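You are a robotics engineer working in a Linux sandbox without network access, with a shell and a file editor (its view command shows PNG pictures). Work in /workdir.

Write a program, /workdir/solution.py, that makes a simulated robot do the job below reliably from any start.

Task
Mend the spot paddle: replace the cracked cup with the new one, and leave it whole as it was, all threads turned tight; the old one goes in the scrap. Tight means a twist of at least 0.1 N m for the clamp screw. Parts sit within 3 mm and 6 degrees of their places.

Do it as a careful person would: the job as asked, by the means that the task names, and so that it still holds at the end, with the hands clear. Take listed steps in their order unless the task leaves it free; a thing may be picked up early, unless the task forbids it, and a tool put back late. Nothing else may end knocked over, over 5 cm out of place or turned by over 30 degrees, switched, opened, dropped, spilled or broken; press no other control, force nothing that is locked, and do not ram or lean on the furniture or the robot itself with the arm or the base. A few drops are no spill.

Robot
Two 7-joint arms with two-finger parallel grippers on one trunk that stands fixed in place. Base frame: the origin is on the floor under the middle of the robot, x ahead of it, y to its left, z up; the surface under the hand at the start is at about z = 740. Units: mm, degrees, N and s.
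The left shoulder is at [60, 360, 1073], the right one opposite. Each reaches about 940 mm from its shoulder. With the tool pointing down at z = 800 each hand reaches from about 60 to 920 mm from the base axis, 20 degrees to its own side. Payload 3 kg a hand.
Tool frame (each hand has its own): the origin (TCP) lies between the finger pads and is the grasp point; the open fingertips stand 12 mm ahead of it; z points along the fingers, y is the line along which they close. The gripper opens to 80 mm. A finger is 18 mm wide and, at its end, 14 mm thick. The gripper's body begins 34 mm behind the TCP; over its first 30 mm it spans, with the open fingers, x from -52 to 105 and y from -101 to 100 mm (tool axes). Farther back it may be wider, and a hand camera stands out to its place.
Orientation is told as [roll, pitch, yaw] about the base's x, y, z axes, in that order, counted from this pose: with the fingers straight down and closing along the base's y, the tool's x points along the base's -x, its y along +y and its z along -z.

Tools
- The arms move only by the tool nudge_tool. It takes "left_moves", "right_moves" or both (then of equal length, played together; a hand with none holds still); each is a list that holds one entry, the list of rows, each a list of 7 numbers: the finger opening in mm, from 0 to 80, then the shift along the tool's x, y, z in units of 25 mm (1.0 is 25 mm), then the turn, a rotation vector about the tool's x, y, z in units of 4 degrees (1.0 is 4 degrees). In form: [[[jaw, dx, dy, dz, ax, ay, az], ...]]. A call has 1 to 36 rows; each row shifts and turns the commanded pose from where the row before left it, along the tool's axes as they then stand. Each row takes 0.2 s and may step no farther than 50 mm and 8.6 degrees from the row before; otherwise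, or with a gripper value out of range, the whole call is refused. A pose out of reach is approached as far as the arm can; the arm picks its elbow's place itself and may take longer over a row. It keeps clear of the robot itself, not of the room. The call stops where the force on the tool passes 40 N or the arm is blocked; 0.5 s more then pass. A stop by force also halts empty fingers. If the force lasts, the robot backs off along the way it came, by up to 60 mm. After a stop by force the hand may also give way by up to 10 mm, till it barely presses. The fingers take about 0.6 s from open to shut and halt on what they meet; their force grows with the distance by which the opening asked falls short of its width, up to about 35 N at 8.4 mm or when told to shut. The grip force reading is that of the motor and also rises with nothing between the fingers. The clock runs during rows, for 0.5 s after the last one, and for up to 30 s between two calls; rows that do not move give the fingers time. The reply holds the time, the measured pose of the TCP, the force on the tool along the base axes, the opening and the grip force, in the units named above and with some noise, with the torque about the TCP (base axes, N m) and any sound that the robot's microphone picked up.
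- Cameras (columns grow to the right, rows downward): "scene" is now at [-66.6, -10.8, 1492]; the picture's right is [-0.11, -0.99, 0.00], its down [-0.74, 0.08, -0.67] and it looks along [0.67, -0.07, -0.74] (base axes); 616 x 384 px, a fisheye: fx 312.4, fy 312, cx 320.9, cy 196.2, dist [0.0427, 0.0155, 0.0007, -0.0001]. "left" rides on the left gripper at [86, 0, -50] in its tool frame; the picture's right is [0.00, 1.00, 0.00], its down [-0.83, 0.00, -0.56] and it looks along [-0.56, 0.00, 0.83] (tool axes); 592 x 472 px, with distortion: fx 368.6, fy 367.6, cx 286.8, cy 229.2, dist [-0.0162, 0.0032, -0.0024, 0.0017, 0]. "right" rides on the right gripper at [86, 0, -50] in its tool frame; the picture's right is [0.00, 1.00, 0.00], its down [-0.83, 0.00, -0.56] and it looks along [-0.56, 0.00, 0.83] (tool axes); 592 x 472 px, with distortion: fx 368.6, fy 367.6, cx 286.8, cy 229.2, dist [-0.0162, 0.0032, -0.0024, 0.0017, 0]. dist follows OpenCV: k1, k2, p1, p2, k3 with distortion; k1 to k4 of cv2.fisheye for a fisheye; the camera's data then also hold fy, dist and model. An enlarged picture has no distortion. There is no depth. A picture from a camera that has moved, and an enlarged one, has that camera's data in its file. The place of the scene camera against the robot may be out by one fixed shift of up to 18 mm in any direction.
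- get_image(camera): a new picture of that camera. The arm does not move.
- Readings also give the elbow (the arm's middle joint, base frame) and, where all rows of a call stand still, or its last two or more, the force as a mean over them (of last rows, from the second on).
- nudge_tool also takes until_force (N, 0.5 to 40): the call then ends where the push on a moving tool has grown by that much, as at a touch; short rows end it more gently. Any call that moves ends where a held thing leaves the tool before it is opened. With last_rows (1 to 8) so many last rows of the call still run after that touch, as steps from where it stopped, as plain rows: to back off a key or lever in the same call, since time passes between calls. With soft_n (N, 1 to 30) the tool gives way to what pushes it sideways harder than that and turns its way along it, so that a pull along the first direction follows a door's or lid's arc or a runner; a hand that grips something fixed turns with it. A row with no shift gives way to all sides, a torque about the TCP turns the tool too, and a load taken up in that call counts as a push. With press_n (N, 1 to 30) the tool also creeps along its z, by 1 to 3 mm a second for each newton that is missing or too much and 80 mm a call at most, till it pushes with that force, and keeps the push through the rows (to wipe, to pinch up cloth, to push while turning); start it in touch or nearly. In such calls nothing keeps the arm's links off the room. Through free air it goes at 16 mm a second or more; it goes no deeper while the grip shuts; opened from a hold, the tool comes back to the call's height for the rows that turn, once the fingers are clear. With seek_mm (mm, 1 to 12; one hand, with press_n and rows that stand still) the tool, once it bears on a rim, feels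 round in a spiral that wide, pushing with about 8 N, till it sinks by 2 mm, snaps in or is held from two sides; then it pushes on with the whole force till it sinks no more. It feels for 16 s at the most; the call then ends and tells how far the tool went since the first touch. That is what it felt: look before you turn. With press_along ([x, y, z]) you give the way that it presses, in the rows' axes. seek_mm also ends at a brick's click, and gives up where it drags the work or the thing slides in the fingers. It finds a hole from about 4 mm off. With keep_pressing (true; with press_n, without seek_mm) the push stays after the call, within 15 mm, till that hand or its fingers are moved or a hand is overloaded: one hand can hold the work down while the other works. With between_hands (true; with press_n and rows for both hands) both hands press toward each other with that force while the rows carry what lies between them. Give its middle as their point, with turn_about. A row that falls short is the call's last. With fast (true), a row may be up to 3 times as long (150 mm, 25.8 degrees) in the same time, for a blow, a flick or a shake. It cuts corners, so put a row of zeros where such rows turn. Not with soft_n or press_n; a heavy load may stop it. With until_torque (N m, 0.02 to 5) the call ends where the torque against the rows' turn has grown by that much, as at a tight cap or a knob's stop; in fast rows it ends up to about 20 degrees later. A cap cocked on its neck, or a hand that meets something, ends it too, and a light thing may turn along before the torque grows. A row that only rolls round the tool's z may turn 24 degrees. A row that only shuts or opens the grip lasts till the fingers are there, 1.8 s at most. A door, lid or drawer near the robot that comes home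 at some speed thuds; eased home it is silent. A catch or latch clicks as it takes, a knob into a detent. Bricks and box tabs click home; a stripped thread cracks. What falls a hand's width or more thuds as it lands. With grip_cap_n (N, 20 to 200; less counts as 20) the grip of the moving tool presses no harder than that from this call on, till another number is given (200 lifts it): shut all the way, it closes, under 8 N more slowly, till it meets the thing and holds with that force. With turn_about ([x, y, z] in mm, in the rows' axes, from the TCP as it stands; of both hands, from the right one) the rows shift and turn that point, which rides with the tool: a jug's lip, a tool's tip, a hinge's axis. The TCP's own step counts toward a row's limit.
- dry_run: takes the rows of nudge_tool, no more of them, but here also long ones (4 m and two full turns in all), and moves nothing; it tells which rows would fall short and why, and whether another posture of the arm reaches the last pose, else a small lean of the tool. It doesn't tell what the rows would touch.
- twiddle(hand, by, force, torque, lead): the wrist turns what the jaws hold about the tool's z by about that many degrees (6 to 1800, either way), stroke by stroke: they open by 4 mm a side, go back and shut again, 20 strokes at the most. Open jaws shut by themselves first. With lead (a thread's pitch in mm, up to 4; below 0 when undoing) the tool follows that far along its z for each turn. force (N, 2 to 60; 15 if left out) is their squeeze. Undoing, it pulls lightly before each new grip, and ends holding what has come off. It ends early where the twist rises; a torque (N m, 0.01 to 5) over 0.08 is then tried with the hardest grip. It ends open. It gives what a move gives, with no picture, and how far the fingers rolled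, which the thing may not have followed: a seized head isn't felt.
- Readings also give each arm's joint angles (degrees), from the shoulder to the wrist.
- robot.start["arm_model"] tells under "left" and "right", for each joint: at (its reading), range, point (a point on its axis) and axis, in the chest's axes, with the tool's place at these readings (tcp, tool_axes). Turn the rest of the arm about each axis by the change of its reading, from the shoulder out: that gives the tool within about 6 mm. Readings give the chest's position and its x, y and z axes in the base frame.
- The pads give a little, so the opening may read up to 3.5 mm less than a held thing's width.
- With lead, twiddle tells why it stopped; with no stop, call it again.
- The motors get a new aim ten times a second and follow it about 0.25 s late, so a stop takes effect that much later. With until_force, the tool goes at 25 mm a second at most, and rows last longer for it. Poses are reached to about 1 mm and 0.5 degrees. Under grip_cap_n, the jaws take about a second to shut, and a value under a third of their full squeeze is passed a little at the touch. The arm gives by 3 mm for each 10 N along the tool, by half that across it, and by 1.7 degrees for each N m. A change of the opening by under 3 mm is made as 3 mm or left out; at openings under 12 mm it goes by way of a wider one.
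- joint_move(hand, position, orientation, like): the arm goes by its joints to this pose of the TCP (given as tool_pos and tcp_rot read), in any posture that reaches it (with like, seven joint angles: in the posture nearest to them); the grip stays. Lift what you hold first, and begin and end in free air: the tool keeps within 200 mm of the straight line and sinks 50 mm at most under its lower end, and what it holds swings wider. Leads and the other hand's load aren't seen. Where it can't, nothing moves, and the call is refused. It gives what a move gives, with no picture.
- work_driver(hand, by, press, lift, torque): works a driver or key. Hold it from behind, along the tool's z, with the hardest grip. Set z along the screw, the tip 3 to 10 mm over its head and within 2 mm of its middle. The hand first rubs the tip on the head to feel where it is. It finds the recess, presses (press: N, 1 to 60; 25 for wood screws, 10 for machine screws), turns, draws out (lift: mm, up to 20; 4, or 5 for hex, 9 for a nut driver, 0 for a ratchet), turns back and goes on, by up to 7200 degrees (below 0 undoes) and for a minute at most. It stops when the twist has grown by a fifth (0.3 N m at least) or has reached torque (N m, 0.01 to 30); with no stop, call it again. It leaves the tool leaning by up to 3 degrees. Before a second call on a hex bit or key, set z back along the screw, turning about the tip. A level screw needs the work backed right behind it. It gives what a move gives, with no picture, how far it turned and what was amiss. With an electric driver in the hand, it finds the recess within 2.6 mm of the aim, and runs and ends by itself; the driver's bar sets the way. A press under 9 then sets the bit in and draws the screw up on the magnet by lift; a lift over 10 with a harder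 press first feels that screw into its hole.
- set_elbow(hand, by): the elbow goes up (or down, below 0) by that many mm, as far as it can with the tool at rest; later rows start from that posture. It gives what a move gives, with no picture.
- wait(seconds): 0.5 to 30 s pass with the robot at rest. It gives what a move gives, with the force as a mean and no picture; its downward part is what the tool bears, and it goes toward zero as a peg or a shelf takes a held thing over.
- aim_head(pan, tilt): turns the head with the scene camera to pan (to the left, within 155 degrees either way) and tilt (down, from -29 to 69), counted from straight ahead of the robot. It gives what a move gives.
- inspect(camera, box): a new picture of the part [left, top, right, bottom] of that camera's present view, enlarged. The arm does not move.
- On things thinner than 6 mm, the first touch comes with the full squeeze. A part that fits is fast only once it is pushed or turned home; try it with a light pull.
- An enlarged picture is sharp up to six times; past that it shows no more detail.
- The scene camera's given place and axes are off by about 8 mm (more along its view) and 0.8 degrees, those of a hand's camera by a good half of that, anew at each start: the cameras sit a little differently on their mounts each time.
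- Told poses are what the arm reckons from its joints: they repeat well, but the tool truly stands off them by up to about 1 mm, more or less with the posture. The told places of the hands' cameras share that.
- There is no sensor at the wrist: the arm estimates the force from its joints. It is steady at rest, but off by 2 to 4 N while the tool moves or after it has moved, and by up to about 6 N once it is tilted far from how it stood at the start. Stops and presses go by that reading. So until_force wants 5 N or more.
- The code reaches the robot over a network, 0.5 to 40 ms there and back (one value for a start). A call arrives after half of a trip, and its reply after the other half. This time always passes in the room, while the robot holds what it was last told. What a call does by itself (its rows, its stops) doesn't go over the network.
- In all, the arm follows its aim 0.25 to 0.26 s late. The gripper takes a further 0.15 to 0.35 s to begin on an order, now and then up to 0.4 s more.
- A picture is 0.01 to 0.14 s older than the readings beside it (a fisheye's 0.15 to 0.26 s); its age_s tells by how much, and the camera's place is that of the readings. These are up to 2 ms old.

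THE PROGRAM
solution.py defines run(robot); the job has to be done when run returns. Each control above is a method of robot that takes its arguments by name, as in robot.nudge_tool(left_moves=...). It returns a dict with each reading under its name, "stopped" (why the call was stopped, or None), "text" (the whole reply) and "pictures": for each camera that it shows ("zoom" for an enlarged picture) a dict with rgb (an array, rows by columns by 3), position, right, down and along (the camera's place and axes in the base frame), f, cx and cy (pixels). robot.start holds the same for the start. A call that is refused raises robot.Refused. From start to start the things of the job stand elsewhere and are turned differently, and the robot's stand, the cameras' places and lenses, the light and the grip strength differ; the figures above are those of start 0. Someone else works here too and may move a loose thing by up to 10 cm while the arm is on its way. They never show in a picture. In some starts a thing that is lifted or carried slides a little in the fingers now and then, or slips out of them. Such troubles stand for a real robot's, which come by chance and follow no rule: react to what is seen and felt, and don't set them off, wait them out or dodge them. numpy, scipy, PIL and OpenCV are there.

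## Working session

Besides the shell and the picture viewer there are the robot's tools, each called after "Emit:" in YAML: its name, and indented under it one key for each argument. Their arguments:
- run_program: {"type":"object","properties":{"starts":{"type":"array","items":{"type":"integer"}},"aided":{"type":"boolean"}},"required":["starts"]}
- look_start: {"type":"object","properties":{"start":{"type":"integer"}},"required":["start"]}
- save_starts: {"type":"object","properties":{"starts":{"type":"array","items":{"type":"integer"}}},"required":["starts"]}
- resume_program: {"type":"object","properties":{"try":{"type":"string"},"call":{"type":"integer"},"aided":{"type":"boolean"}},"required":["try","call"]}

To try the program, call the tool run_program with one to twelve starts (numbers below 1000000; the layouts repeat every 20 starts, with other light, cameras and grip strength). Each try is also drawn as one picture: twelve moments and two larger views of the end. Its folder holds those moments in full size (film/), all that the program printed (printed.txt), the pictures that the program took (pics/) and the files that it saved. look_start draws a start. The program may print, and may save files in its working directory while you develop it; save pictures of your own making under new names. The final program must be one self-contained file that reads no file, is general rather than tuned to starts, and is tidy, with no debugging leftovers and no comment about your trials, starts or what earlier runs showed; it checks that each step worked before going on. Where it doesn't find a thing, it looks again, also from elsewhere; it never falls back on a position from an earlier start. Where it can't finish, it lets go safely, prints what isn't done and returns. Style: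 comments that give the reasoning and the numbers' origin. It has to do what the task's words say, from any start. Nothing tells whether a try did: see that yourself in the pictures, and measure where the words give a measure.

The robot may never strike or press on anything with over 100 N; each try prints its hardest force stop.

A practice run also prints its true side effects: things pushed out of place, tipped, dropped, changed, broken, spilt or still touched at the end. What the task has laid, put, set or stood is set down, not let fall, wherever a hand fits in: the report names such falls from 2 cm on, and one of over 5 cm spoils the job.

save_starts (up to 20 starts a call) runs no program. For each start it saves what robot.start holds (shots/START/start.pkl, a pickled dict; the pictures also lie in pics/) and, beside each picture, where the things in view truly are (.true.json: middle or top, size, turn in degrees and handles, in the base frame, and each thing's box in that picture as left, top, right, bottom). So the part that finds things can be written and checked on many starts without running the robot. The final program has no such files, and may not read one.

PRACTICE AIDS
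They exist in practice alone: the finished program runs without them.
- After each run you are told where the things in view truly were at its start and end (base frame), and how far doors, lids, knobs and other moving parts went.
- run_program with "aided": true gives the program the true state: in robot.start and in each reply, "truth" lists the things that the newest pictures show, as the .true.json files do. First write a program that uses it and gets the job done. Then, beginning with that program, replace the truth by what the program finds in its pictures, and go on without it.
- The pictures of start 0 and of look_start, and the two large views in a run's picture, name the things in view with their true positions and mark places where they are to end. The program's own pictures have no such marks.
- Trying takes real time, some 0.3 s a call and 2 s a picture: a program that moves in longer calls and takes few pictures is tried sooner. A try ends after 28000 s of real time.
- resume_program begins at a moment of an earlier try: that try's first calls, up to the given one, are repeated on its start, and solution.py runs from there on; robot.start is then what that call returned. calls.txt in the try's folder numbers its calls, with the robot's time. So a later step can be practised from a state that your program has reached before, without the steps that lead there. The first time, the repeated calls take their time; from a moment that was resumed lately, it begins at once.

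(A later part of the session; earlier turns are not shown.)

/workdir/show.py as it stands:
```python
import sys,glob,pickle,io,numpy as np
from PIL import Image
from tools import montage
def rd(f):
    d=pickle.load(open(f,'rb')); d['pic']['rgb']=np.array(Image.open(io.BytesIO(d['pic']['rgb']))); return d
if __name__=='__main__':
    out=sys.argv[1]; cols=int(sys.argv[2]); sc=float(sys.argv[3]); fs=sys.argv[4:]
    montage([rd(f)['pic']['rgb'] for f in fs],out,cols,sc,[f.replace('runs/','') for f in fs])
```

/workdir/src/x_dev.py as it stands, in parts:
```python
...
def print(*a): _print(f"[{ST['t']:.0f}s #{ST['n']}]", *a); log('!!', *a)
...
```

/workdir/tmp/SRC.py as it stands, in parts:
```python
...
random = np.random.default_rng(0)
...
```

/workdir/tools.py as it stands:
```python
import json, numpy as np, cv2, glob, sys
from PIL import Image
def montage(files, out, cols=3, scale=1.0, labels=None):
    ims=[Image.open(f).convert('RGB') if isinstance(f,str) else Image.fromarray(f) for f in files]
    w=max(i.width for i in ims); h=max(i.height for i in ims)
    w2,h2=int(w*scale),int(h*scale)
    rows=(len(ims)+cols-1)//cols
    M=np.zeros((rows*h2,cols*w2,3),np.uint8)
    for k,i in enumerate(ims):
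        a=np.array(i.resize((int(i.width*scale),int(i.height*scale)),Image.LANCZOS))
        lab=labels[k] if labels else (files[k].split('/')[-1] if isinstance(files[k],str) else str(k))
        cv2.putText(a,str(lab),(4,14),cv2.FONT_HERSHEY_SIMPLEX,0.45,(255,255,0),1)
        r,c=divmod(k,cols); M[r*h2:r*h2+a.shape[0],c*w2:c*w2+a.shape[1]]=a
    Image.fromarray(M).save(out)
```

```bash
cd /workdir && sed -n 318,336p runs/031_start145/log.txt | cut -c1-200; echo; sed -n 278,296p runs/031_start152/log.txt | cut -c1-200; echo; sed -n 284,294p runs/031_start158/log.txt | cut -c1-200
```

```text
  309 595.7 l [404.1, -51.3, 814.5] [-0.1, -0.6, -90.2] F[-0.4, -1.0, 2.2] gap 33.9 j7 -78.8  
  310 597.0 l [404.2, -51.4, 843.9] [-0.1, -0.6, -90.2] F[0.3, -1.3, -0.1] gap 33.9 j7 -76.7  
  311 598.4 l [404.4, -50.4, 858.9] [-0.1, -0.1, -90.2] F[0.1, -0.5, 0.6] gap 33.9 j7 -75.2  
FIT v51 clamp bar True 0.86 1.00 at [404.1 -50.7 797.4  -0.1  -0.   -0.7] moved [-0.1 -0.2  0.  -0.1  0.  -0.2] ERR [-0.9 -0.7  0.9] yaw -0.7 tilt 0/0
FIT v52 carrier True 0.79 0.75 at [404.4 -50.3 748.2   0.   -0.   -0.5] moved [ 0.2  0.2 -0.2  0.  -0.  -0. ] ERR [-0.6 -0.  -0.3] yaw -0.5 tilt 0/0
> bring right left screw carrier [ 0. 36. 62.  0.  0.  0.]
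  313 602.8 l [449.8, 430.4, 1019.8] [0.0, 0.1, 0.0] F[-1.0, -0.3, 1.9] gap 33.9 j7 -40.7  
  314 605.5 r [364.9, -184.5, 829.7] [0.0, -0.1, 0.0] F[1.4, 0.1, 1.1] gap 18.3 j7 30.0  
FIT v53 stand True 0.83 1.00 at [ 365.6 -208.   747.8   -0.    -0.    -0.3] moved [ 0.2 -1.   0.  -0.  -0.   0.1] 
> pick right left screw [  0.    0.   12.9   0.  180.    0. ]
  316 607.1 r [365.6, -185.7, 802.1] [0.0, -0.1, 0.0] F[-0.6, -1.8, 4.7] gap 18.3 j7 28.8  
  317 609.6 r [365.0, -186.2, 787.3] [0.0, -0.1, 0.0] F[-0.5, 0.7, 1.7] gap 18.3 j7 28.4  
  318 610.4 r [365.0, -186.2, 787.4] [0.0, -0.1, 0.0] F[-0.5, 0.9, 1.7] gap 18.3 j7 28.4  
  319 612.0 r [366.2, -185.9, 785.1] [0.0, -0.1, 0.0] F[0.3, -2.0, 3.2] gap 18.3 j7 28.3 row 5 (right hand): F passed its limit at 41 N (the readings are from  
  320 612.7 r [365.0, -186.0, 786.0] [0.0, -0.1, 0.0] F[0.6, -2.4, 2.1] gap 18.3 j7 28.4  
  321 613.8 r [365.5, -185.9, 785.9] [0.0, -0.1, 0.0] F[0.9, -2.5, 1.9] gap 9.4 j7 28.3  
  322 614.8 r [365.6, -186.0, 794.3] [0.0, -0.1, 0.0] F[0.7, -1.0, 0.2] gap 9.4 j7 28.6  
  323 615.7 r [365.6, -185.7, 804.3] [0.0, -0.1, 0.0] F[-0.8, -0.5, 1.6] gap 9.4 j7 28.9  
  324 616.6 r [365.6, -185.7, 812.6] [0.0, -0.1, 0.0] F[-1.1, -1.9, 2.0] gap 9.4 j7 29.2  

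  248 473.1 l [404.9, -0.4, 813.6] [0.0, 0.1, -90.9] F[0.1, 1.3, 1.8] gap 33.8 j7 -15.9  
  249 474.4 l [405.5, 0.2, 844.1] [0.0, 0.1, -90.9] F[-0.2, 1.0, 0.1] gap 33.8 j7 -19.9  
  250 475.8 l [404.8, -0.4, 857.7] [0.0, 0.1, -90.9] F[-0.1, 0.5, 1.0] gap 33.8 j7 -21.7  
FIT v44 clamp bar True 0.88 1.00 at [405.5  -0.  797.    0.1   0.   -1. ] moved [ 0.4  0.1  0.  -0.  -0.  -0.3] ERR [0.5 0.9 0.5] yaw 0.0 tilt 0/0
FIT v45 carrier True 0.81 0.85 at [405.2   0.3 748.1   0.1  -0.   -0.7] moved [ 0.1  0.4  0.1 -0.  -0.1 -0. ] ERR [ 0.2  0.6 -0.4] yaw -0.7 tilt 0/0
> bring right left screw carrier [ 0. 36. 62.  0.  0.  0.]
  252 479.8 l [449.3, 429.5, 1020.6] [-0.1, -0.1, 0.2] F[1.4, 0.2, 0.3] gap 33.8 j7 -26.4  
  253 483.2 r [365.7, -135.2, 831.1] [0.1, 0.0, -0.2] F[-0.6, -0.1, 0.9] gap 17.6 j7 16.2  
FIT v46 stand True 0.80 1.00 at [ 365.2 -157.6  747.9   -0.    -0.    -0.4] moved [ 0.1 -0.2  0.1 -0.  -0.  -0. ] 
> pick right left screw [  0.    0.   12.9   0.  180.    0. ]
  255 484.6 r [365.5, -134.7, 801.8] [0.1, 0.0, -0.2] F[0.2, -1.7, 0.1] gap 17.6 j7 4.1  
  256 487.1 r [365.6, -134.5, 787.4] [0.1, 0.0, -0.2] F[-0.2, -0.5, -0.3] gap 17.6 j7 -0.8  
  257 487.9 r [365.5, -134.5, 787.5] [0.1, 0.0, -0.2] F[-0.1, -0.6, -0.3] gap 17.6 j7 -0.8  
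  258 489.5 r [364.8, -135.8, 785.2] [0.0, 0.0, -0.2] F[-1.1, -1.1, 5.9] gap 17.6 j7 -1.6 row 5 (right hand): F passed its limit at 68 N (the readings are from  
  259 490.3 r [365.7, -134.8, 785.2] [0.0, 0.0, -0.2] F[-0.7, -1.5, 2.1] gap 17.6 j7 -1.6  
  260 491.4 r [365.7, -134.8, 785.4] [0.0, 0.0, -0.2] F[-1.9, -2.0, 5.3] gap 9.6 j7 -1.5  
  261 492.3 r [365.6, -134.8, 794.3] [0.0, 0.0, -0.2] F[-1.1, -0.7, 0.6] gap 9.6 j7 1.2  
  262 493.2 r [365.3, -134.7, 803.2] [0.0, 0.0, -0.2] F[-0.3, 0.0, 0.0] gap 9.6 j7 4.2  
  263 494.1 r [365.8, -134.7, 811.9] [0.1, 0.0, -0.2] F[-0.9, -0.8, -0.1] gap 9.6 j7 7.3  

FIT v42 carrier False 0.00 0.50 at [403.4  49.6 747.2   0.   -0.3   1.7] moved [-2.   0.4 -0.7  0.1 -0.4  1.6] ERR [-1.8 -1.3 -1.4] yaw 1.7 tilt 0/0
  284 551.9 l [382.5, -310.1, 933.7] [0.0, 0.1, -21.4] F[1.0, 0.3, -0.2] gap 71.6 j7 67.7  
  286 553.4 l [399.3, -301.3, 933.6] [0.0, 0.0, -42.8] F[0.7, -1.4, -1.3] gap 71.6 j7 45.4  
  287 554.9 l [398.4, -301.4, 973.8] [0.0, 0.0, -42.8] F[0.6, -0.3, -2.4] gap 71.6 j7 44.4  
  288 555.8 l [409.5, -296.8, 965.6] [0.0, -0.6, -55.6] F[-0.4, 0.2, 1.7] gap 71.6 j7 31.5  
  289 557.4 l [408.9, -294.7, 994.5] [0.0, 2.7, -55.5] F[1.3, -0.2, -27.9] gap 71.6 j7 29.0  
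  291 559.0 l [434.8, -303.8, 987.2] [0.8, -2.7, -86.3] F[2.0, 24.1, -18.0] gap 71.6 j7 -2.4  
  292 560.1 l [435.7, -302.0, 1001.1] [0.9, -1.6, -86.0] F[0.7, 2.8, -3.3] gap 71.6 j7 -3.3 row 4 (left hand): F passed its limit at 44 N (the readings are from a 
  293 560.9 l [437.8, -304.0, 996.2] [0.7, -1.8, -90.1] F[0.9, 2.2, 1.0] gap 71.6 j7 -7.7  
  294 562.4 l [436.8, -300.1, 1017.4] [-0.2, 2.5, -89.8] F[4.5, -1.0, -30.0] gap 71.6 j7 -10.6  
SEEK v43 carrier (array([ 174.1, -268.1,  738. ,   -0.7,   -0.2, -146.4]), [0.88, 0.62], 'ERR [-179.3 -302.4  -10.7] yaw 33.6 tilt 1/0') 1.0
```

```bash
cd /workdir && grep -h -B1 "passed its limit" runs/*/log.txt | grep -v "^--" | cut -c1-150 | sed 's/(the readings.*//' | tail -70; ls runs | wc -l
```

```text
> put left board [ -8. 190.   8.   0.   0.   0.]
  164 361.0 l [527.4, 94.3, 804.6] [-0.2, 0.1, -90.0] F[0.5, -1.1, 0.9] gap 21.2 j7 -21.9 row 9 (left hand): F passed its limit at 45 N 
  165 362.1 l [528.7, 93.6, 804.6] [-0.5, -0.2, -90.0] F[0.6, -0.5, -0.2] gap 21.2 j7 -22.5 row 3 (left hand): F passed its limit at 52 N (the reading
> put left board [ -8. 190.   8.   0.   0.   0.]
  166 363.4 l [529.6, 92.7, 803.9] [-0.8, -0.5, -90.4] F[1.0, -1.8, 4.3] gap 21.2 j7 -23.5 row 4 (left hand): F passed its limit at 52 N 
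  167 364.6 l [529.8, 93.1, 803.8] [-1.0, -0.6, -90.3] F[-0.2, -1.7, 3.9] gap 21.2 j7 -23.9 row 4 (left hand): F passed its limit at 52 N (the reading
> put left board [ -8. 190.   8.   0.   0.   0.]
  168 365.7 l [528.9, 93.6, 804.0] [-0.9, -0.5, -90.5] F[0.9, -2.3, 2.1] gap 21.2 j7 -24.0 row 3 (left hand): F passed its limit at 40 N 
  169 367.0 l [530.0, 93.6, 804.0] [-0.9, -0.3, -90.5] F[1.3, -1.9, 4.9] gap 21.2 j7 -24.3 row 4 (left hand): F passed its limit at 55 N 
> put left board [ -8. 190.   8.   0.   0.   0.]
  170 368.2 l [530.2, 94.3, 804.0] [-0.9, -0.7, -90.3] F[-0.5, 0.5, 6.0] gap 21.2 j7 -24.5 row 4 (left hand): F passed its limit at 53 N 
  171 369.4 l [530.8, 93.4, 804.1] [-0.5, -0.4, -90.2] F[-0.4, -0.6, 3.8] gap 21.2 j7 -24.1 row 4 (left hand): F passed its limit at 54 N (the reading
> put left board [ -8. 190.   8.   0.   0.   0.]
  172 370.6 l [530.3, 93.2, 804.0] [-0.7, -0.5, -90.5] F[-1.8, -1.5, 6.5] gap 21.2 j7 -24.7 row 4 (left hand): F passed its limit at 50 N (the reading
  173 371.8 l [531.2, 92.6, 803.7] [-0.9, -0.5, -90.3] F[-0.7, -1.5, 5.6] gap 21.2 j7 -25.0 row 4 (left hand): F passed its limit at 56 N (the reading
> put left board [ -8. 190.   8.   0.   0.   0.]
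  174 373.0 l [531.3, 92.2, 803.9] [-0.7, -0.6, -90.2] F[-0.7, -0.9, 7.6] gap 21.2 j7 -24.9 row 4 (left hand): F passed its limit at 52 N (the reading
  175 374.2 l [532.2, 91.4, 805.0] [-0.6, -0.4, -89.8] F[0.3, 0.1, 8.5] gap 21.2 j7 -24.7 row 4 (left hand): F passed its limit at 52 N 
> put left board [ -8. 190.   8.   0.   0.   0.]
  176 375.4 l [531.8, 90.5, 804.2] [0.0, -0.6, -89.8] F[0.5, 0.6, 4.9] gap 21.3 j7 -24.3 row 4 (left hand): F passed its limit at 51 N 
  177 376.6 l [531.5, 90.0, 804.2] [-0.2, -0.6, -89.9] F[0.3, 0.8, 5.1] gap 21.3 j7 -24.7 row 4 (left hand): F passed its limit at 53 N 
> put left board [ -8. 190.   8.   0.   0.   0.]
  178 377.9 l [531.6, 89.5, 803.9] [-0.2, -1.0, -90.2] F[-0.5, -1.3, 6.3] gap 21.3 j7 -25.3 row 4 (left hand): F passed its limit at 54 N (the reading
  179 379.1 l [531.4, 89.1, 804.0] [-0.2, -0.8, -89.9] F[0.8, -2.6, 4.3] gap 21.3 j7 -25.1 row 4 (left hand): F passed its limit at 49 N 
  335 593.4 r [405.2, 35.3, 819.2] [-0.1, 0.0, 129.9] F[-0.6, -0.2, 1.1] gap 9.5 j7 -52.6  
  336 595.5 r [404.4, 35.2, 818.1] [0.0, -0.1, 62.0] F[-1.1, -1.6, 1.2] gap 17.7 j7 7.7 row 7 (right hand): F passed its limit at 40 N 
  318 610.4 r [365.0, -186.2, 787.4] [0.0, -0.1, 0.0] F[-0.5, 0.9, 1.7] gap 18.3 j7 28.4  
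  319 612.0 r [366.2, -185.9, 785.1] [0.0, -0.1, 0.0] F[0.3, -2.0, 3.2] gap 18.3 j7 28.3 row 5 (right hand): F passed its limit at 41 N 
  257 487.9 r [365.5, -134.5, 787.5] [0.1, 0.0, -0.2] F[-0.1, -0.6, -0.3] gap 17.6 j7 -0.8  
  258 489.5 r [364.8, -135.8, 785.2] [0.0, 0.0, -0.2] F[-1.1, -1.1, 5.9] gap 17.6 j7 -1.6 row 5 (right hand): F passed its limit at 68 N 
  291 559.0 l [434.8, -303.8, 987.2] [0.8, -2.7, -86.3] F[2.0, 24.1, -18.0] gap 71.6 j7 -2.4  
  292 560.1 l [435.7, -302.0, 1001.1] [0.9, -1.6, -86.0] F[0.7, 2.8, -3.3] gap 71.6 j7 -3.3 row 4 (left hand): F passed its limit at 44 N (the reading
69
```

View /workdir/start0/pics/000_scene.png

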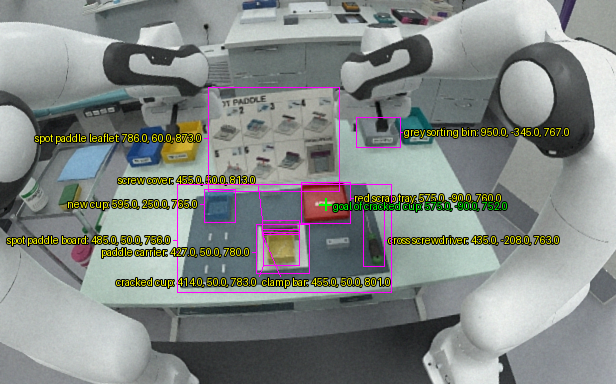

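```bash
cd /workdir && cat dev.py ov.py && ls; grep -h -A1 "twiddle\|TWIDDLE" runs/031_start14[1-6]/log.txt | grep TWIDDLE | cut -c1-200 | head -20
```

```text
import sys,glob,pickle,io,os,time,numpy as np,types,cv2
from PIL import Image
from tools import montage
from show import rd
np.set_printoptions(suppress=True,linewidth=200,precision=2)
def build(files):
    src=''.join(open('/workdir/src/'+f).read() for f in files); open('/workdir/tmp/SRC.py','w').write(src); m=types.ModuleType('S'); sys.modules['S']=m; exec(compile(src,'/workdir/tmp/SRC.py','exec'),m.__dict__); return m
S=build([f for f in sorted(os.listdir('/workdir/src'),key=lambda f:f.replace('b_parts','b_z')) if f[0] in 'abcde' and f.endswith('.py')]); globals().update({k:v for k,v in S.__dict__.items() if not k.startswith('__')})
def pic(run,label):
    f=glob.glob(f'{run}/???_{label}.pkl'); return rd(sorted(f)[-1]) if f else None
RUNS=['runs/023_start100']+sorted(glob.glob('runs/024_*'))
def tcp(d):
    h=d['cam']; T=np.eye(4); T[:3,:3]=Rotation.from_euler('xyz',d['read'][h+'_tcp_rot'],degrees=True).as_matrix(); T[:3,3]=d['read'][h+'_tool_pos']; return T@DOWN
def told(p):
    T=np.eye(4); T[:3,:3]=Rotation.from_matrix(np.c_[p['right'],p['down'],p['along']]).as_matrix(); T[:3,3]=p['position']; return T
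def truth(d,name):
    OFF={'spot paddle board':(0,0,8),'paddle carrier':(28,0,0),'screw cover':(0,0,0),'clamp bar':(0,0,0),'rubber pad strip':(0,0,0),'new cup':(40.5,0,23),'cracked cup':(40.5,0,23),'red scrap tray':(0,0,0)}
    t=[t for t in d['truth'] if t['name']==name]
    if not t: return None
    t=t[0]; return pose(*t['centre'][:2],t['foot_top_z'][0],t['yaw']+90)@pose(*OFF[name])
def mkview(d,mount=None,cast=(0,0,0)):
    T=tcp(d); gap=d['read'][d['cam']+'_finger_gap']; v=View(d['pic'],told(d['pic']) if mount is None else T@mount,hand(gap).at(T),cast); v.tool=T; v.gap=gap; return v
def draw(view,items,around=None,k=1,reach=2):
    im=cv2.resize(np.clip(view.rgb,0,255).astype('uint8'),None,fx=k,fy=k,interpolation=cv2.INTER_CUBIC)
    for shape,T in items:
        e=view.shown(shape,T,around or Shape()).edges
        if not len(e): continue
        uv=view.pixels(e[:,:3],T); f,ac,w=view.match(e,T,reach); ok=(norm(f-uv,axis=1)<1.2)&(w>.1)
        for u,o in zip(uv,ok): cv2.circle(im,tuple(np.round((u*k+(k-1)/2)*16).astype(int)),18,(0,255,0) if o else (255,0,0),-1,cv2.LINE_AA,4)
    return im
OLD,NEW,STRIP,BAR=cup(YELLOW),cup(BLUE),slat(5,BLACK),slat(9,STEEL)
def assembly(names):
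    return CARRIER+union(s.at(T) for n,s,T in (('old',OLD,pose(z=41)),('new',NEW,pose(z=41)),('strip',STRIP,pose(z=44)),('bar',BAR,pose(z=49)),('s1',SCREW,pose(0,36,58)),('s2',SCREW,pose(0,-36,58)),('cover',COVER,pose(z=59))) if n in names)
def unflat(f): return Shape(*f)
def load(f):
    d=pickle.load(open(f,'rb')); vs=[]
    for p,P,h,c in d['views']:
        p=dict(p); p['rgb']=np.array(Image.open(io.BytesIO(p['rgb']))); vs.append(View(p,P,unflat(h),c))
    d['views']=vs
    for k in 'shape','around':
        if k in d: d[k]=unflat(d[k])
    return d
NAMES={'carrier': 'paddle carrier', 'scrap tray': 'red scrap tray', 'pad strip': 'rubber pad strip', 'left screw': 'clamp screw', 'right screw': 'clamp screw'}
SHAPES={'screw cover':COVER,'clamp bar':BAR,'pad strip':STRIP,'cracked cup':OLD,'new cup':NEW,'left screw':SCREW,'right screw':SCREW,'scrap tray':TRAY}
def tcentre(tr,name,near):
    c=[t for t in tr if t['name']==NAMES.get(name,name) and 'centre' in t]
    return min(c,key=lambda t:norm(near-t['centre'])) if c else None
import sys,glob,numpy as np
from PIL import Image
from tools import montage
# ov.py run cols scale n n n   (or run:n)
run=sys.argv[1]; fs=[]
for a in sys.argv[4:]:
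    r,n=(a.split(':') if ':' in a else (run,a)); fs.append(glob.glob(f'runs/{r.replace("_","_start")}/v{int(n):03d}_*.jpg')[0])
montage([np.array(Image.open(f)) for f in fs],'tmp/m.png',int(sys.argv[2]),float(sys.argv[3]),[f[5:].replace('start','') for f in fs])
__pycache__
ba.py
ba1.py
ba2.py
base.py
cal0.py
dev.py
dims.py
ex.py
fit0.py
geo.py
m1.py
m2.py
mk.sh
old
ov.py
pics
runs
shots
show.py
solution.py
src
start0
t1.py
t10.py
t11.py
t2.py
t3.py
t4.py
t5.py
t6.py
t7.py
t8.py
t9.py
tmp
tools.py
v.py
TWIDDLE the twist at the wrist rose to the torque asked for 1.0 2 [(-14.0, 156.0), (-231.0, 138.0)]
TWIDDLE the twist at the wrist rose to the torque asked for 2.0 2 [(-14.0, 156.0), (-231.0, 138.0)]
TWIDDLE the twist at the wrist rose to the torque asked for 2.0 2 [(-14.0, 155.0), (-231.0, 138.0)]
TWIDDLE the twist at the wrist rose to the torque asked for 2.0 2 [(-14.0, 155.0), (-231.0, 138.0)]
TWIDDLE the twist at the wrist rose to the torque asked for 1.0 2 [(-14.0, 154.0), (-231.0, 138.0)]
TWIDDLE the twist at the wrist rose to the torque asked for 2.0 2 [(-14.0, 154.0), (-231.0, 138.0)]
TWIDDLE the twist at the wrist rose to the torque asked for 2.0 2 [(-14.0, 153.0), (-231.0, 138.0)]
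TWIDDLE the twist at the wrist rose to the torque asked for 2.0 2 [(-14.0, 153.0), (-231.0, 138.0)]
TWIDDLE the twist at the wrist rose to the torque asked for 2.0 2 [(-14.0, 152.0), (-231.0, 138.0)]
TWIDDLE the twist at the wrist rose to the torque asked for 2.0 2 [(-14.0, 152.0), (-231.0, 138.0)]
TWIDDLE the twist at the wrist rose to the torque asked for 2.0 2 [(-14.0, 152.0), (-231.0, 138.0)]
TWIDDLE the twist at the wrist rose to the torque asked for 1.0 2 [(86.0, 161.0), (-129.0, 139.0)]
TWIDDLE the twist at the wrist rose to the torque asked for 1.0 2 [(86.0, 161.0), (-129.0, 139.0)]
TWIDDLE the twist at the wrist rose to the torque asked for 1.0 2 [(85.0, 160.0), (-129.0, 139.0)]
TWIDDLE the twist at the wrist rose to the torque asked for 2.0 2 [(85.0, 160.0), (-129.0, 139.0)]
TWIDDLE the twist at the wrist rose to the torque asked for 2.0 2 [(85.0, 159.0), (-129.0, 139.0)]
TWIDDLE the twist at the wrist rose to the torque asked for 2.0 2 [(85.0, 159.0), (-129.0, 139.0)]
TWIDDLE the twist at the wrist rose to the torque asked for 2.0 2 [(84.0, 159.0), (-129.0, 139.0)]
TWIDDLE the twist at the wrist rose to the torque asked for 2.0 2 [(84.0, 159.0), (-129.0, 139.0)]
TWIDDLE the twist at the wrist rose to the torque asked for 1.0 2 [(84.0, 158.0), (-129.0, 139.0)]
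```

```bash
cd /workdir && for s in 142 144; do echo == $s; grep -v "^  " runs/031_start$s/log.txt | grep -B4 -A4 "> find left new cup" | cut -c1-190; done; for s in 140 141 142 143 144 145 146 147 148 152 153 158; do echo == $s; grep -v "^  " runs/031_start$s/log.txt | grep -A4 "> put left carrier \[ 0.  0. 41" | head -5 | cut -c1-170; done
```

```text
== 142
> calibrate left
SEEK v1 scrap tray (array([675.8, -90.9, 746.4,   0.2,   0.2, -89.9]), [0.76, 0.97], 'ERR [ 0.8 -1.  -1.2] yaw -89.9 tilt 0/0') 0.8
FIT v2 scrap tray True 0.71 0.97 at [674.6 -89.8 748.   -0.1   0.  -90.1]  ERR [-0.4  0.2  0.3] yaw 89.9 tilt 0/0
SEEK v3 new cup (array([ 732.8,  250.9,  774.3, -178.6,   -1.5,  -14.3]), [0.69, 0.99], 'ERR [-3.6  0.1  8.5] yaw 1.0 tilt 171/0') 0.6
> find left new cup
SEEK v4 new cup (array([735.3, 250.3, 771. ,   0.4,  -0.1,  -0. ]), [0.89, 0.86], 'ERR [-0.7  0.4  0.1] yaw -0.0 tilt 0/0') 1.8
FIT v5 new cup True 0.81 0.88 at [735.1 250.4 770.9   0.2   0.1   0. ] moved [  1.7   0.6   3.7 178.7   1.5  14.5] ERR [-0.9  0.4  0.1] yaw 0.0 tilt 0/0
> bring left screw cover board [-122.  190.    8.    0.    0.    0.]
FIT v6 carrier True 0.87 0.87 at [555.1  50.  748.1   0.1  -0.    0. ] moved [ 0.1 -0.4 -0.1  0.1 -0.   0. ] ERR [ 0.1 -0.1 -0.4] yaw 0.0 tilt 0/0
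== 144
> calibrate left
SEEK v1 scrap tray (array([ 627. , -241.1,  746. ,    0.6,   -0.5,  -89.8]), [0.78, 0.97], 'ERR [ 1.9 -1.1 -1.6] yaw -89.8 tilt 1/0') 0.8
FIT v2 scrap tray True 0.60 0.97 at [ 624.6 -239.7  748.    -0.1    0.   -89.9]  ERR [-0.4  0.3  0.3] yaw -89.9 tilt 0/0
SEEK v3 new cup (array([709.3, 185.8, 769.6,  -6.7,  -0.6, -16.9]), [0.74, 0.8], 'ERR [ 1.1  4.  -2.3] yaw 2.0 tilt 7/9') 0.6
> find left new cup
SEEK v4 new cup (array([706.8, 180.8, 772.9,  -8.8,  -1.8, -18.4]), [0.88, 0.61], 'ERR [-1.1 -0.3 -0.1] yaw 0.3 tilt 9/9') 1.8
FIT v5 new cup True 0.81 0.66 at [706.7 180.2 772.4  -9.   -1.3 -18.4] moved [-0.8 -6.4  2.1 -2.2 -0.9 -1.6] ERR [-1.2 -0.9 -0.3] yaw 0.3 tilt 9/9
> bring left screw cover board [-122.  190.    8.    0.    0.    0.]
FIT v6 carrier True 0.87 0.86 at [ 504.5 -100.   748.     0.1   -0.1    0.2] moved [ 0.  -0.1 -0.1  0.1 -0.1  0. ] ERR [-0.6 -0.2 -0.5] yaw 0.2 tilt 0/0
== 140
> put left carrier [ 0.  0. 41.  0.  0.  0.]
HELD v34 new cup [0.89, 0.89, 0.89] [ 0.5 -0.1 -0.3  0.2 -0.1  0. ] ERR [-1.1 -0.7 -0.5] yaw 0.1 tilt 0/0
FIT v35 carrier True 0.78 1.00 at [455.2  50.  747.7   0.    0.1   0.3] moved [-0.2  0.6 -0.3  0.   0.1  0.4] ERR [ 0.3 -0.2 -0.7] yaw 0.3 tilt 0/0
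FIT v36 new cup True 0.79 0.96 at [455.3  49.7 788.9   0.    0.1   0.5] moved [ 0.  -0.2  0.2  0.  -0.1  0.2] ERR [-0.7 -0.6  0.1] yaw 0.5 tilt 0/0
FIT v37 carrier True 0.79 0.98 at [455.1  49.4 748.3   0.    0.    0.1] moved [-0.1 -0.6  0.5 -0.  -0.1 -0.2] ERR [ 0.1 -0.7 -0.2] yaw 0.1 tilt 0/0
== 141
> put left carrier [ 0.  0. 41.  0.  0.  0.]
HELD v30 new cup [0.85, 0.85, 0.85] [-0.5 -0.1 -2.9  0.2  4.   0.1] ERR [-0.7  0.5  0.5] yaw 0.4 tilt 4/4
FIT v31 carrier True 0.52 1.00 at [504.9 -49.5 748.    0.    0.    0.2] moved [-0.4 -0.  -0.1 -0.   0.   0.2] ERR [-0.1  0.4 -0.4] yaw 0.2 tilt 0/0
FIT v32 new cup True 0.81 0.98 at [504.7 -49.  788.7   0.    0.1   0.3] moved [-0.3  0.5 -0.3  0.   0.1  0.1] ERR [-0.3 -0.2 -0.1] yaw 0.3 tilt 0/0
FIT v33 carrier True 0.79 0.97 at [504.4 -49.5 748.1   0.    0.    0.1] moved [-0.5  0.1  0.1  0.   0.  -0.1] ERR [-0.5  0.5 -0.3] yaw 0.1 tilt 0/0
== 142
> put left carrier [ 0.  0. 41.  0.  0.  0.]
HELD v31 new cup [0.83, 0.83, 0.83] [ 0.  -0.1 -0.4  0.2 -0.2 -0.2] ERR [ 0.  -0.3  0.4] yaw -0.3 tilt 0/1
FIT v32 carrier False 0.48 0.73 at [556.   51.9 748.    0.    0.    0.8] moved [ 2.3  1.2 -0.3  0.  -0.   0.1] ERR [ 1.   1.5 -0.5] yaw 0.8 tilt 0/0
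> find left carrier
SEEK v33 carrier (array([ 315.7, -109.8,  739.1,   -0.4,    0. , -170.6]), [0.1, 0.96], 'ERR [-183.6 -155.3   -9.5] yaw 9.4 tilt 0/0') 0.9
== 143
> put left carrier [ 0.  0. 41.  0.  0.  0.]
HELD v30 new cup [0.78, 0.78, 0.78] [ 0.2  0.2 -0.2  0.2 -0.3  0.3] ERR [-0.1  0.4  0.3] yaw 0.7 tilt 1/1
FIT v31 carrier False 0.40 0.94 at [405.9   1.1 748.    0.    0.    0.4] moved [ 1.1  1.9  0.2  0.1 -0.   1. ] ERR [ 1.9  0.9 -0.5] yaw 0.4 tilt 0/0
> find left carrier
SEEK v32 carrier (array([ 157.6,   67.6,  740. ,    0.7,    0.8, -179.6]), [0.67, 0.82], 'ERR [-190.6   67.5   -8.2] yaw 0.4 tilt 1/0') 0.8
== 144
> put left carrier [ 0.  0. 41.  0.  0.  0.]
HELD v31 new cup [0.84, 0.85, 0.84] [ 0.3  0.2 -0.1 -0.2 -0.2  0.1] ERR [-1.1  0.3  0.5] yaw -0.1 tilt 1/0
FIT v32 carrier True 0.88 1.00 at [503.4 -99.6 747.9   0.1   0.1   0.2] moved [-0.6  1.   0.4  0.   0.2  0.4] ERR [-0.6  0.3 -0.5] yaw 0.2 tilt 0/0
FIT v33 new cup True 0.90 0.99 at [ 504.2 -100.1  789.     0.     0.1   -0.1] moved [ 0.7 -0.5  0.1 -0.   0.1 -0.3] ERR [-0.8 -0.   0.2] yaw -0.1 tilt 0/0
FIT v34 carrier True 0.87 0.91 at [503.6 -99.9 748.4  -0.   -0.    0.1] moved [ 0.2 -0.3  0.5 -0.1 -0.1 -0.1] ERR [-0.4  0.1 -0.1] yaw 0.1 tilt 0/0
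== 145
> put left carrier [ 0.  0. 41.  0.  0.  0.]
HELD v30 new cup [0.79, 0.79, 0.84] [ 0.1  0.   0.5 -0.3 -0.1  0.1] ERR [-1.2 -0.4  1. ] yaw -0.6 tilt 0/0
FIT v31 carrier False 0.48 1.00 at [403.9 -51.5 748.   -0.    0.   -0.4] moved [-0.4 -2.4 -0.2 -0.1  0.1 -0.5] ERR [-1.1 -1.4 -0.5] yaw -0.4 tilt 0/0
> find left carrier
SEEK v32 carrier (array([ 211.7, -166.5,  737.4,   -0.4,    0.7, -161.9]), [0.16, 0.81], 'ERR [-138.5 -108.   -11.1] yaw 18.1 tilt 1/0') 0.7
== 146
> put left carrier [ 0.  0. 41.  0.  0.  0.]
HELD v30 new cup [0.77, 0.76, 0.76] [ 0.2  0.2 -0.4  0.1 -0.1  0.2] ERR [-0.6 -0.6  0.2] yaw 0.1 tilt 0/0
FIT v31 carrier True 0.57 1.00 at [455.3 -48.7 747.8   0.    0.1   0.3] moved [ 0.3  0.7 -0.1 -0.  -0.   0.4] ERR [ 0.3  0.2 -0.6] yaw 0.3 tilt 0/0
FIT v32 new cup True 0.86 0.99 at [455.1 -49.  788.7  -0.    0.1   0.2] moved [-0.2 -0.3 -0.1 -0.   0.1 -0.1] ERR [ 0.1 -0.2 -0.1] yaw 0.2 tilt 0/0
FIT v33 carrier True 0.74 0.94 at [455.2 -48.7 748.3  -0.   -0.    0.3] moved [-0.1  0.   0.4 -0.  -0.1 -0.1] ERR [ 0.2  0.2 -0.2] yaw 0.3 tilt 0/0
== 147
> put left carrier [ 0.  0. 41.  0.  0.  0.]
HELD v30 new cup [0.76, 0.76, 0.76] [ 0.2 -0.2 -0.2  0.  -0.2  0.1] ERR [-0.7 -0.8 -0.7] yaw -0.3 tilt 0/0
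FIT v31 carrier False 0.49 1.00 at [454.3  -2.1 747.9  -0.    0.   -0.5] moved [ 0.3 -1.5 -0.2 -0.1 -0.2 -0.1] ERR [ 0.3 -0.8 -0.5] yaw -0.5 tilt 0/0
> find left carrier
SEEK v32 carrier (array([397.4,  -0.9, 748.7,   2.2,  -0.5, 179.5]), [0.71, 0.67], 'ERR [ 0.2 -0.3 -0.4] yaw -0.5 tilt 1/0') 0.9
== 148
> put left carrier [ 0.  0. 41.  0.  0.  0.]
HELD v30 new cup [0.89, 0.89, 0.89] [ 0.2  0.1 -0.1  0.  -0.2  0.2] ERR [-0.5  0.3  0.4] yaw -0.6 tilt 0/0
FIT v31 carrier True 0.72 1.00 at [ 505.2 -100.3  748.    -0.     0.1   -0.4] moved [-0.4  0.1 -0.   0.   0.1  0.4] ERR [ 0.2 -0.1 -0.4] yaw -0.4 tilt 0/0
FIT v32 new cup True 0.82 0.99 at [ 505.6 -100.3  789.    -0.    -0.1   -0.6] moved [ 0.4 -0.   0.1 -0.  -0.1 -0.2] ERR [-0.4  0.2  0.1] yaw -0.6 tilt 0/0
FIT v33 carrier True 0.85 0.94 at [ 505.3 -100.2  748.3    0.     0.    -0.3] moved [ 0.1  0.1  0.3  0.1 -0.   0.1] ERR [ 0.3 -0.  -0.2] yaw -0.3 tilt 0/0
== 152
> put left carrier [ 0.  0. 41.  0.  0.  0.]
HELD v30 new cup [0.84, 0.83, 0.84] [ 1.7 -0.4 -4.5  0.1 -6.5 -0.1] ERR [-0.   1.2  0.4] yaw -0.4 tilt 6/7
FIT v31 carrier True 0.92 0.98 at [405.6   0.1 748.1   0.    0.   -0.7] moved [ 0.5  0.3 -0.3  0.   0.  -0.3] ERR [ 0.6  0.4 -0.4] yaw -0.7 tilt 0/0
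HELD v32 new cup [0.82, 0.84, 0.84] [ 0.  -0.  -0.  -0.1 -0.   0. ] ERR [0.2 0.7 0.1] yaw 0.2 tilt 0/1
FIT v33 carrier True 0.99 0.86 at [405.8   0.4 748.2   0.    0.1  -0.7] moved [ 0.2  0.3  0.1 -0.   0.  -0.1] ERR [ 0.8  0.7 -0.2] yaw -0.7 tilt 0/0
== 153
> put left carrier [ 0.  0. 41.  0.  0.  0.]
HELD v30 new cup [0.87, 0.85, 0.82] [ 0.5  0.2  0.4  0.3  0.7 -0.1] ERR [ 0.3 -0.4  0. ] yaw 0.6 tilt 1/0
FIT v31 carrier True 0.81 0.84 at [455.8 -51.1 748.1  -0.    0.   -0. ] moved [ 1.2  0.1  0.   0.  -0.1  0.4] ERR [ 1.8 -0.1 -0.4] yaw -0.0 tilt 0/0
FIT v32 new cup True 0.89 0.98 at [454.4 -50.5 788.9   0.1  -0.1  -0.1] moved [-1.3  0.6 -0.1  0.1 -0.1 -0.1] ERR [-0.6  0.5  0. ] yaw -0.1 tilt 0/0
FIT v33 carrier True 0.74 0.89 at [454.5 -50.2 748.3   0.   -0.1   0. ] moved [-1.3  0.9  0.3  0.  -0.1  0.1] ERR [ 0.5  0.8 -0.1] yaw 0.0 tilt 0/0
== 158
> put left carrier [ 0.  0. 41.  0.  0.  0.]
HELD v30 new cup [0.8, 0.81, 0.81] [ 0.1  0.3 -0.   0.2  0.  -0.1] ERR [-0.6  1.6 -1.3] yaw -0.2 tilt 0/0
FIT v31 carrier False 0.04 0.20 at [405.4  49.2 748.    0.    0.    0.1] moved [-0.   0.1  0.2  0.  -0.1  0. ] ERR [ 0.4 -0.8 -0.4] yaw 0.1 tilt 0/0
> find left carrier
SEEK v32 carrier (array([147.9, 126.8, 740.1,   0.1,  -1.2, 175.5]), [0.85, 0.75], 'ERR [-201.1   74.2   -8.4] yaw -4.5 tilt 1/0') 0.8
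```

```bash
cd /workdir && grep -A75 "> bring left pad strip carrier" runs/031_start140/log.txt | cut -c1-165 | grep -v "^  .*F\[.*gap.*j7 [-0-9.]*  $" | head -50; cat runs/031_start140/printed.txt | tail -5 | cut -c1-300
```

```text
> bring left pad strip carrier [ 0.  0. 44.  0.  0.  0.]
FIT v38 pad strip True 0.96 1.00 at [476.6 240.4 756.1  -0.1  -0.   -0. ] moved [-0.2  0.3  0.1 -0.  -0.   0.1] ERR [-0.5  0.4  0.6] yaw -0.0 tilt 0/0
> pick left pad strip [  0.  -46.   12.9 127.3 127.3   0. ]
> put left carrier [ 0.  0. 44.  0.  0.  0.]
HELD v39 pad strip [0.9, 0.91, 0.91] [ 0.1 -0.1  0.2  0.  -0.5 -0.3] ERR [-0.5  0.3 -0.2] yaw -0.3 tilt 0/0
FIT v40 carrier True 0.58 0.70 at [451.6  49.9 748.    0.   -0.    0.1] moved [-3.5  0.5 -0.3  0.  -0.  -0.1] ERR [-3.4 -0.2 -0.4] yaw 0.1 tilt 0/0
  238 469.2 l [451.8, 4.3, 812.0] [0.1, 0.0, -89.5] F[1.5, -1.3, 0.0] gap 21.3 j7 -23.3 row 15 (left hand): F changed by as much as was asked; the commanded p 
  239 470.5 l [451.8, 3.9, 811.9] [0.1, -0.4, -89.5] F[0.3, 1.3, 1.3] gap 21.3 j7 -23.4 row 4 (left hand): F changed by as much as was asked; the commanded po 
HELD v41 pad strip [0.82, 0.83, 0.82] [  2.8   0.    1.5   0.1 -20.2   0.5] ERR [-0.1  0.3 -0.3] yaw -0.5 tilt 20/20
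FIT v42 carrier True 0.84 0.73 at [455.   49.7 748.    0.   -0.    0. ] moved [ 3.4 -0.2 -0.  -0.  -0.  -0. ] ERR [-0.  -0.4 -0.5] yaw 0.0 tilt 0/0
HELD v43 pad strip [0.85, 0.85, 0.85] [-0.  -0.  -0.1 -0.  -0.1  0. ] ERR [-0.6  0.3 -0.3] yaw -0.0 tilt 0/1
FIT v44 carrier True 0.90 0.86 at [455.1  49.9 748.   -0.   -0.   -0. ] moved [ 0.1  0.2 -0.  -0.   0.  -0. ] ERR [ 0.1 -0.1 -0.5] yaw -0.0 tilt 0/0
HELD v45 pad strip [0.87, 0.87, 0.87] [-0.  0.  0. -0.  0. -0.] ERR [ 0.1  0.2 -0.4] yaw -0.0 tilt 0/1
FIT v46 carrier True 0.71 0.84 at [449.7  50.2 747.9   0.    0.1  -0. ] moved [-5.4  0.3 -0.1  0.   0.1 -0. ] ERR [-5.2  0.2 -0.5] yaw -0.0 tilt 0/0
HELD v47 pad strip [0.81, 0.8, 0.81] [-0.  -0.  -0.  -0.  -0.1 -0. ] ERR [-0.4 -0.2 -0.4] yaw -0.0 tilt 0/1
FIT v48 carrier True 0.81 1.00 at [455.2  50.1 748.    0.   -0.   -0.3] moved [ 5.4 -0.   0.1 -0.  -0.1 -0.3] ERR [ 0.2  0.3 -0.5] yaw -0.3 tilt 0/0
HELD v49 pad strip [0.81, 0.81, 0.81] [ 0. -0.  0. -0.  0.  0.] ERR [0.3 0.3 0.2] yaw -0.4 tilt 0/1
FIT v50 carrier True 0.61 0.88 at [453.9  51.  748.   -0.    0.    0.6] moved [-1.3  0.8  0.  -0.   0.   0.9] ERR [-1.1  0.7 -0.4] yaw 0.6 tilt 0/0
  262 492.1 l [454.1, 9.2, 821.6] [0.3, -20.3, -89.7] F[2.2, -0.4, 0.7] gap 21.3 j7 -38.8 row 7 (left hand): F changed by as much as was asked; the commanded po 
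  263 493.6 l [454.1, 8.9, 820.5] [0.2, -20.6, -89.6] F[0.3, -0.7, 1.4] gap 21.3 j7 -38.8 row 5 (left hand): F changed by as much as was asked; the commanded po 
  264 495.3 l [454.7, 9.1, 819.0] [-0.1, -20.6, -89.5] F[1.0, 0.0, 0.1] gap 21.3 j7 -38.9 row 6 (left hand): F changed by as much as was asked; the commanded po 
  265 497.1 l [454.5, 9.0, 817.2] [-0.1, -20.6, -89.5] F[-0.1, -1.3, 1.0] gap 21.3 j7 -38.8 row 6 (left hand): F changed by as much as was asked; the commanded po 
HELD v51 pad strip [0.57, 0.57, 0.62] [  2.2  -0.1   0.3  -0.  -10.    0. ] ERR [ 0.4 -0.1  0.1] yaw -0.3 tilt 10/10
FIT v52 carrier True 0.70 0.82 at [455.3  49.9 748.    0.    0.   -0.2] moved [ 1.4 -1.1 -0.   0.  -0.  -0.8] ERR [ 0.3 -0.  -0.5] yaw -0.2 tilt 0/0
HELD v53 pad strip [0.55, 0.54, 0.55] [ 0.2 -0.  -0.   0.   0.   0. ] ERR [ 0.3 -0.3 -0.1] yaw -0.4 tilt 0/1
FIT v54 carrier True 0.54 0.73 at [455.9  51.9 748.1  -0.    0.    0.8] moved [ 0.6  2.   0.1 -0.   0.   1. ] ERR [ 0.9  1.5 -0.4] yaw 0.8 tilt 0/0
  275 506.5 l [456.2, 9.8, 821.1] [0.2, -30.6, -89.5] F[0.6, 1.1, 0.0] gap 21.3 j7 -45.9 row 7 (left hand): F changed by as much as was asked; the commanded po 
  276 508.0 l [456.4, 9.8, 820.1] [-0.2, -30.5, -89.3] F[0.9, 0.1, 1.1] gap 21.6 j7 -45.9 row 5 (left hand): F changed by as much as was asked; the commanded po 
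  277 509.5 l [456.5, 9.6, 820.2] [0.0, -30.7, -89.3] F[2.2, -0.7, 0.6] gap 21.6 j7 -45.9 row 5 (left hand): F changed by as much as was asked; the commanded po 
HELD v55 pad strip [0.58, 0.4, 0.65] [ 0.7 -0.1  0.2  0.1 -2.2 -0. ] ERR [ 0.5 -1.5  0.5] yaw -0.1 tilt 2/2
FIT v56 carrier True 0.60 0.79 at [455.4  50.2 747.9  -0.    0.    0.1] moved [-0.5 -1.7 -0.1  0.   0.  -0.7] ERR [ 0.5  0.1 -0.5] yaw 0.1 tilt 0/0
  284 516.7 l [456.8, 10.4, 821.1] [-0.4, -32.9, -89.9] F[1.5, -1.4, 0.5] gap 21.6 j7 -47.9 row 6 (left hand): F changed by as much as was asked; the commanded po 
  285 518.1 l [456.7, 10.0, 820.9] [-0.1, -32.7, -90.1] F[-1.7, -1.9, -0.7] gap 21.6 j7 -47.7 row 4 (left hand): F changed by as much as was asked; the commanded po 
HELD v57 pad strip [0.71, 0.69, 0.6] [ 0.1 -0.1  0.1 -0.1 -0.4  0. ] ERR [-0.2 -0.9 -0.1] yaw 0.0 tilt 0/1
FIT v58 carrier True 0.63 0.86 at [455.5  50.4 748.    0.    0.    0.1] moved [ 0.1  0.2  0.   0.  -0.  -0. ] ERR [ 0.5  0.3 -0.5] yaw 0.1 tilt 0/0
  292 525.5 l [454.3, 10.0, 820.9] [0.2, -33.2, -90.4] F[1.3, 0.4, 0.4] gap 21.6 j7 -47.8 row 6 (left hand): F changed by as much as was asked; the commanded po 
  293 527.0 l [454.2, 9.8, 820.7] [0.4, -32.9, -90.5] F[-0.1, 0.7, 1.0] gap 21.6 j7 -47.6 row 5 (left hand): F changed by as much as was asked; the commanded po 
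[583s #342] Trying again: the pad strip did not go into its place.
[594s #348] Giving up: there is no free place for the pad strip. Not done: fit the pad strip; fit the clamp bar; do up the left screw; do up the right screw; press the cover on.
cpu 33
```

```bash
cd /workdir && cp solution.py tmp/solution_031.py && sed -n 255,259p runs/031_start152/calls.txt | cut -c1-200 && cat > solution.py <<'E'
import numpy as np
def run(robot):
    def go(rows, **k):
        return robot.nudge_tool(right_moves=[[[j, x/25, y/25, z/25, 0, 0, 0] for j, x, y, z in rows]], **k)
    r = robot.start
    P = np.array([365.5, -134.5, 787.6]); rng = np.random.default_rng(0)
    for jaw, step in (18, 1.1), (18, 0.3), (14, 1.1), (24, 1.1), (18, 2.2), (24, 0.3), (24, 2.2):
        out = []
        for i in range(14):
            for _ in range(2):
                d = P + [0, (rng.uniform(-.7, .7) if _ == 0 else 0), 0] - r['right_tool_pos']
                if _ == 1: d[1] = 0; d *= .7
                r = go([(jaw, -d[0], d[1], -d[2]), (jaw, 0, 0, 0)])
            n = int(round(5.5 / step)); r = go([(jaw, 0, 0, step)] * n)
            s = r['stopped']
            out.append(s.split('limit at ')[1].split(' ')[0] if s and 'limit at' in s else '.')
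            z = r['right_tool_pos'][2]
            if not s: r = go([(jaw, 0, 0, -2.4)])
        print(jaw, step, ' '.join(out), z)
E
```

```text
255 484.6 s nudge_tool
256 487.1 s nudge_tool
257 487.9 s nudge_tool
258 489.5 s nudge_tool
259 490.3 s nudge_tool
```

Emit:
resume_program:
  try: "031_start152"
  call: 257

```text
start 152: the program ran to its end; ended at 924 s after 364 calls; force stops 28, the hardest at 66 N; side effects: spotp board is still touched; picture: runs/032_start152/film.png
truly, at the start (base frame, mm): new cup middle [535.0, 118.0, 765.0], turned -173.0 degrees; clamp bar middle [405.0, 0.0, 801.0], turned -90.0 degrees; screw cover middle [405.0, 0.0, 813.0], turned -90.0 degrees; cracked cup middle [364.0, 0.0, 783.0], turned -90.0 degrees; scrap top [525.0, -140.0, 752.0], turned -90.0 degrees; spot paddle leaflet middle [760.0, -50.0, 873.0], turned -87.0 degrees; red scrap tray middle [525.0, -140.0, 760.0], turned -90.0 degrees; cross screwdriver middle [385.0, -258.0, 763.0], turned 0.0 degrees; spot paddle board middle [435.0, 0.0, 756.0], turned -90.0 degrees; paddle carrier middle [377.0, 0.0, 780.0], turned -90.0 degrees; grey sorting bin middle [900.0, -395.0, 767.0], turned -90.0 degrees
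truly, at the end (base frame, mm): new cup middle [365.0, 0.0, 783.0], turned -90.0 degrees; clamp bar middle [405.0, -1.0, 801.0], turned -91.0 degrees; clamp screw middle [365.0, -134.0, 763.0], turned 127.0 degrees; clamp screw middle [365.0, -180.0, 763.0], turned 137.0 degrees; screw cover middle [315.0, 191.0, 762.0], turned -90.0 degrees; cross screwdriver middle [386.0, -258.0, 763.0], turned 0.0 degrees; paddle carrier middle [377.0, 0.0, 780.0], turned -90.0 degrees; spot paddle board middle [435.0, 0.0, 756.0], turned -90.0 degrees; red scrap tray middle [525.0, -140.0, 760.0], turned -90.0 degrees; spot paddle leaflet middle [760.0, -50.0, 873.0], turned -87.0 degrees
18 1.1 . . . 48 . . . . . 40 54 40 40 . 785.3
18 0.3 . . 40 . . . . . . . . . . . 785.3
14 1.1 . . . 40 40 40 . 43 . . 41 . 45 . 785.3
24 1.1 . . 66 40 . 40 40 . . . . 40 . . 785.2
18 2.2 46 . 43 . 40 . 40 . . . . . . . 784.8
24 0.3 . . . . . . . . . . . . . . 785.3
24 2.2 . 53 40 . 40 40 . . . 41 40 . . 40 784.9
```

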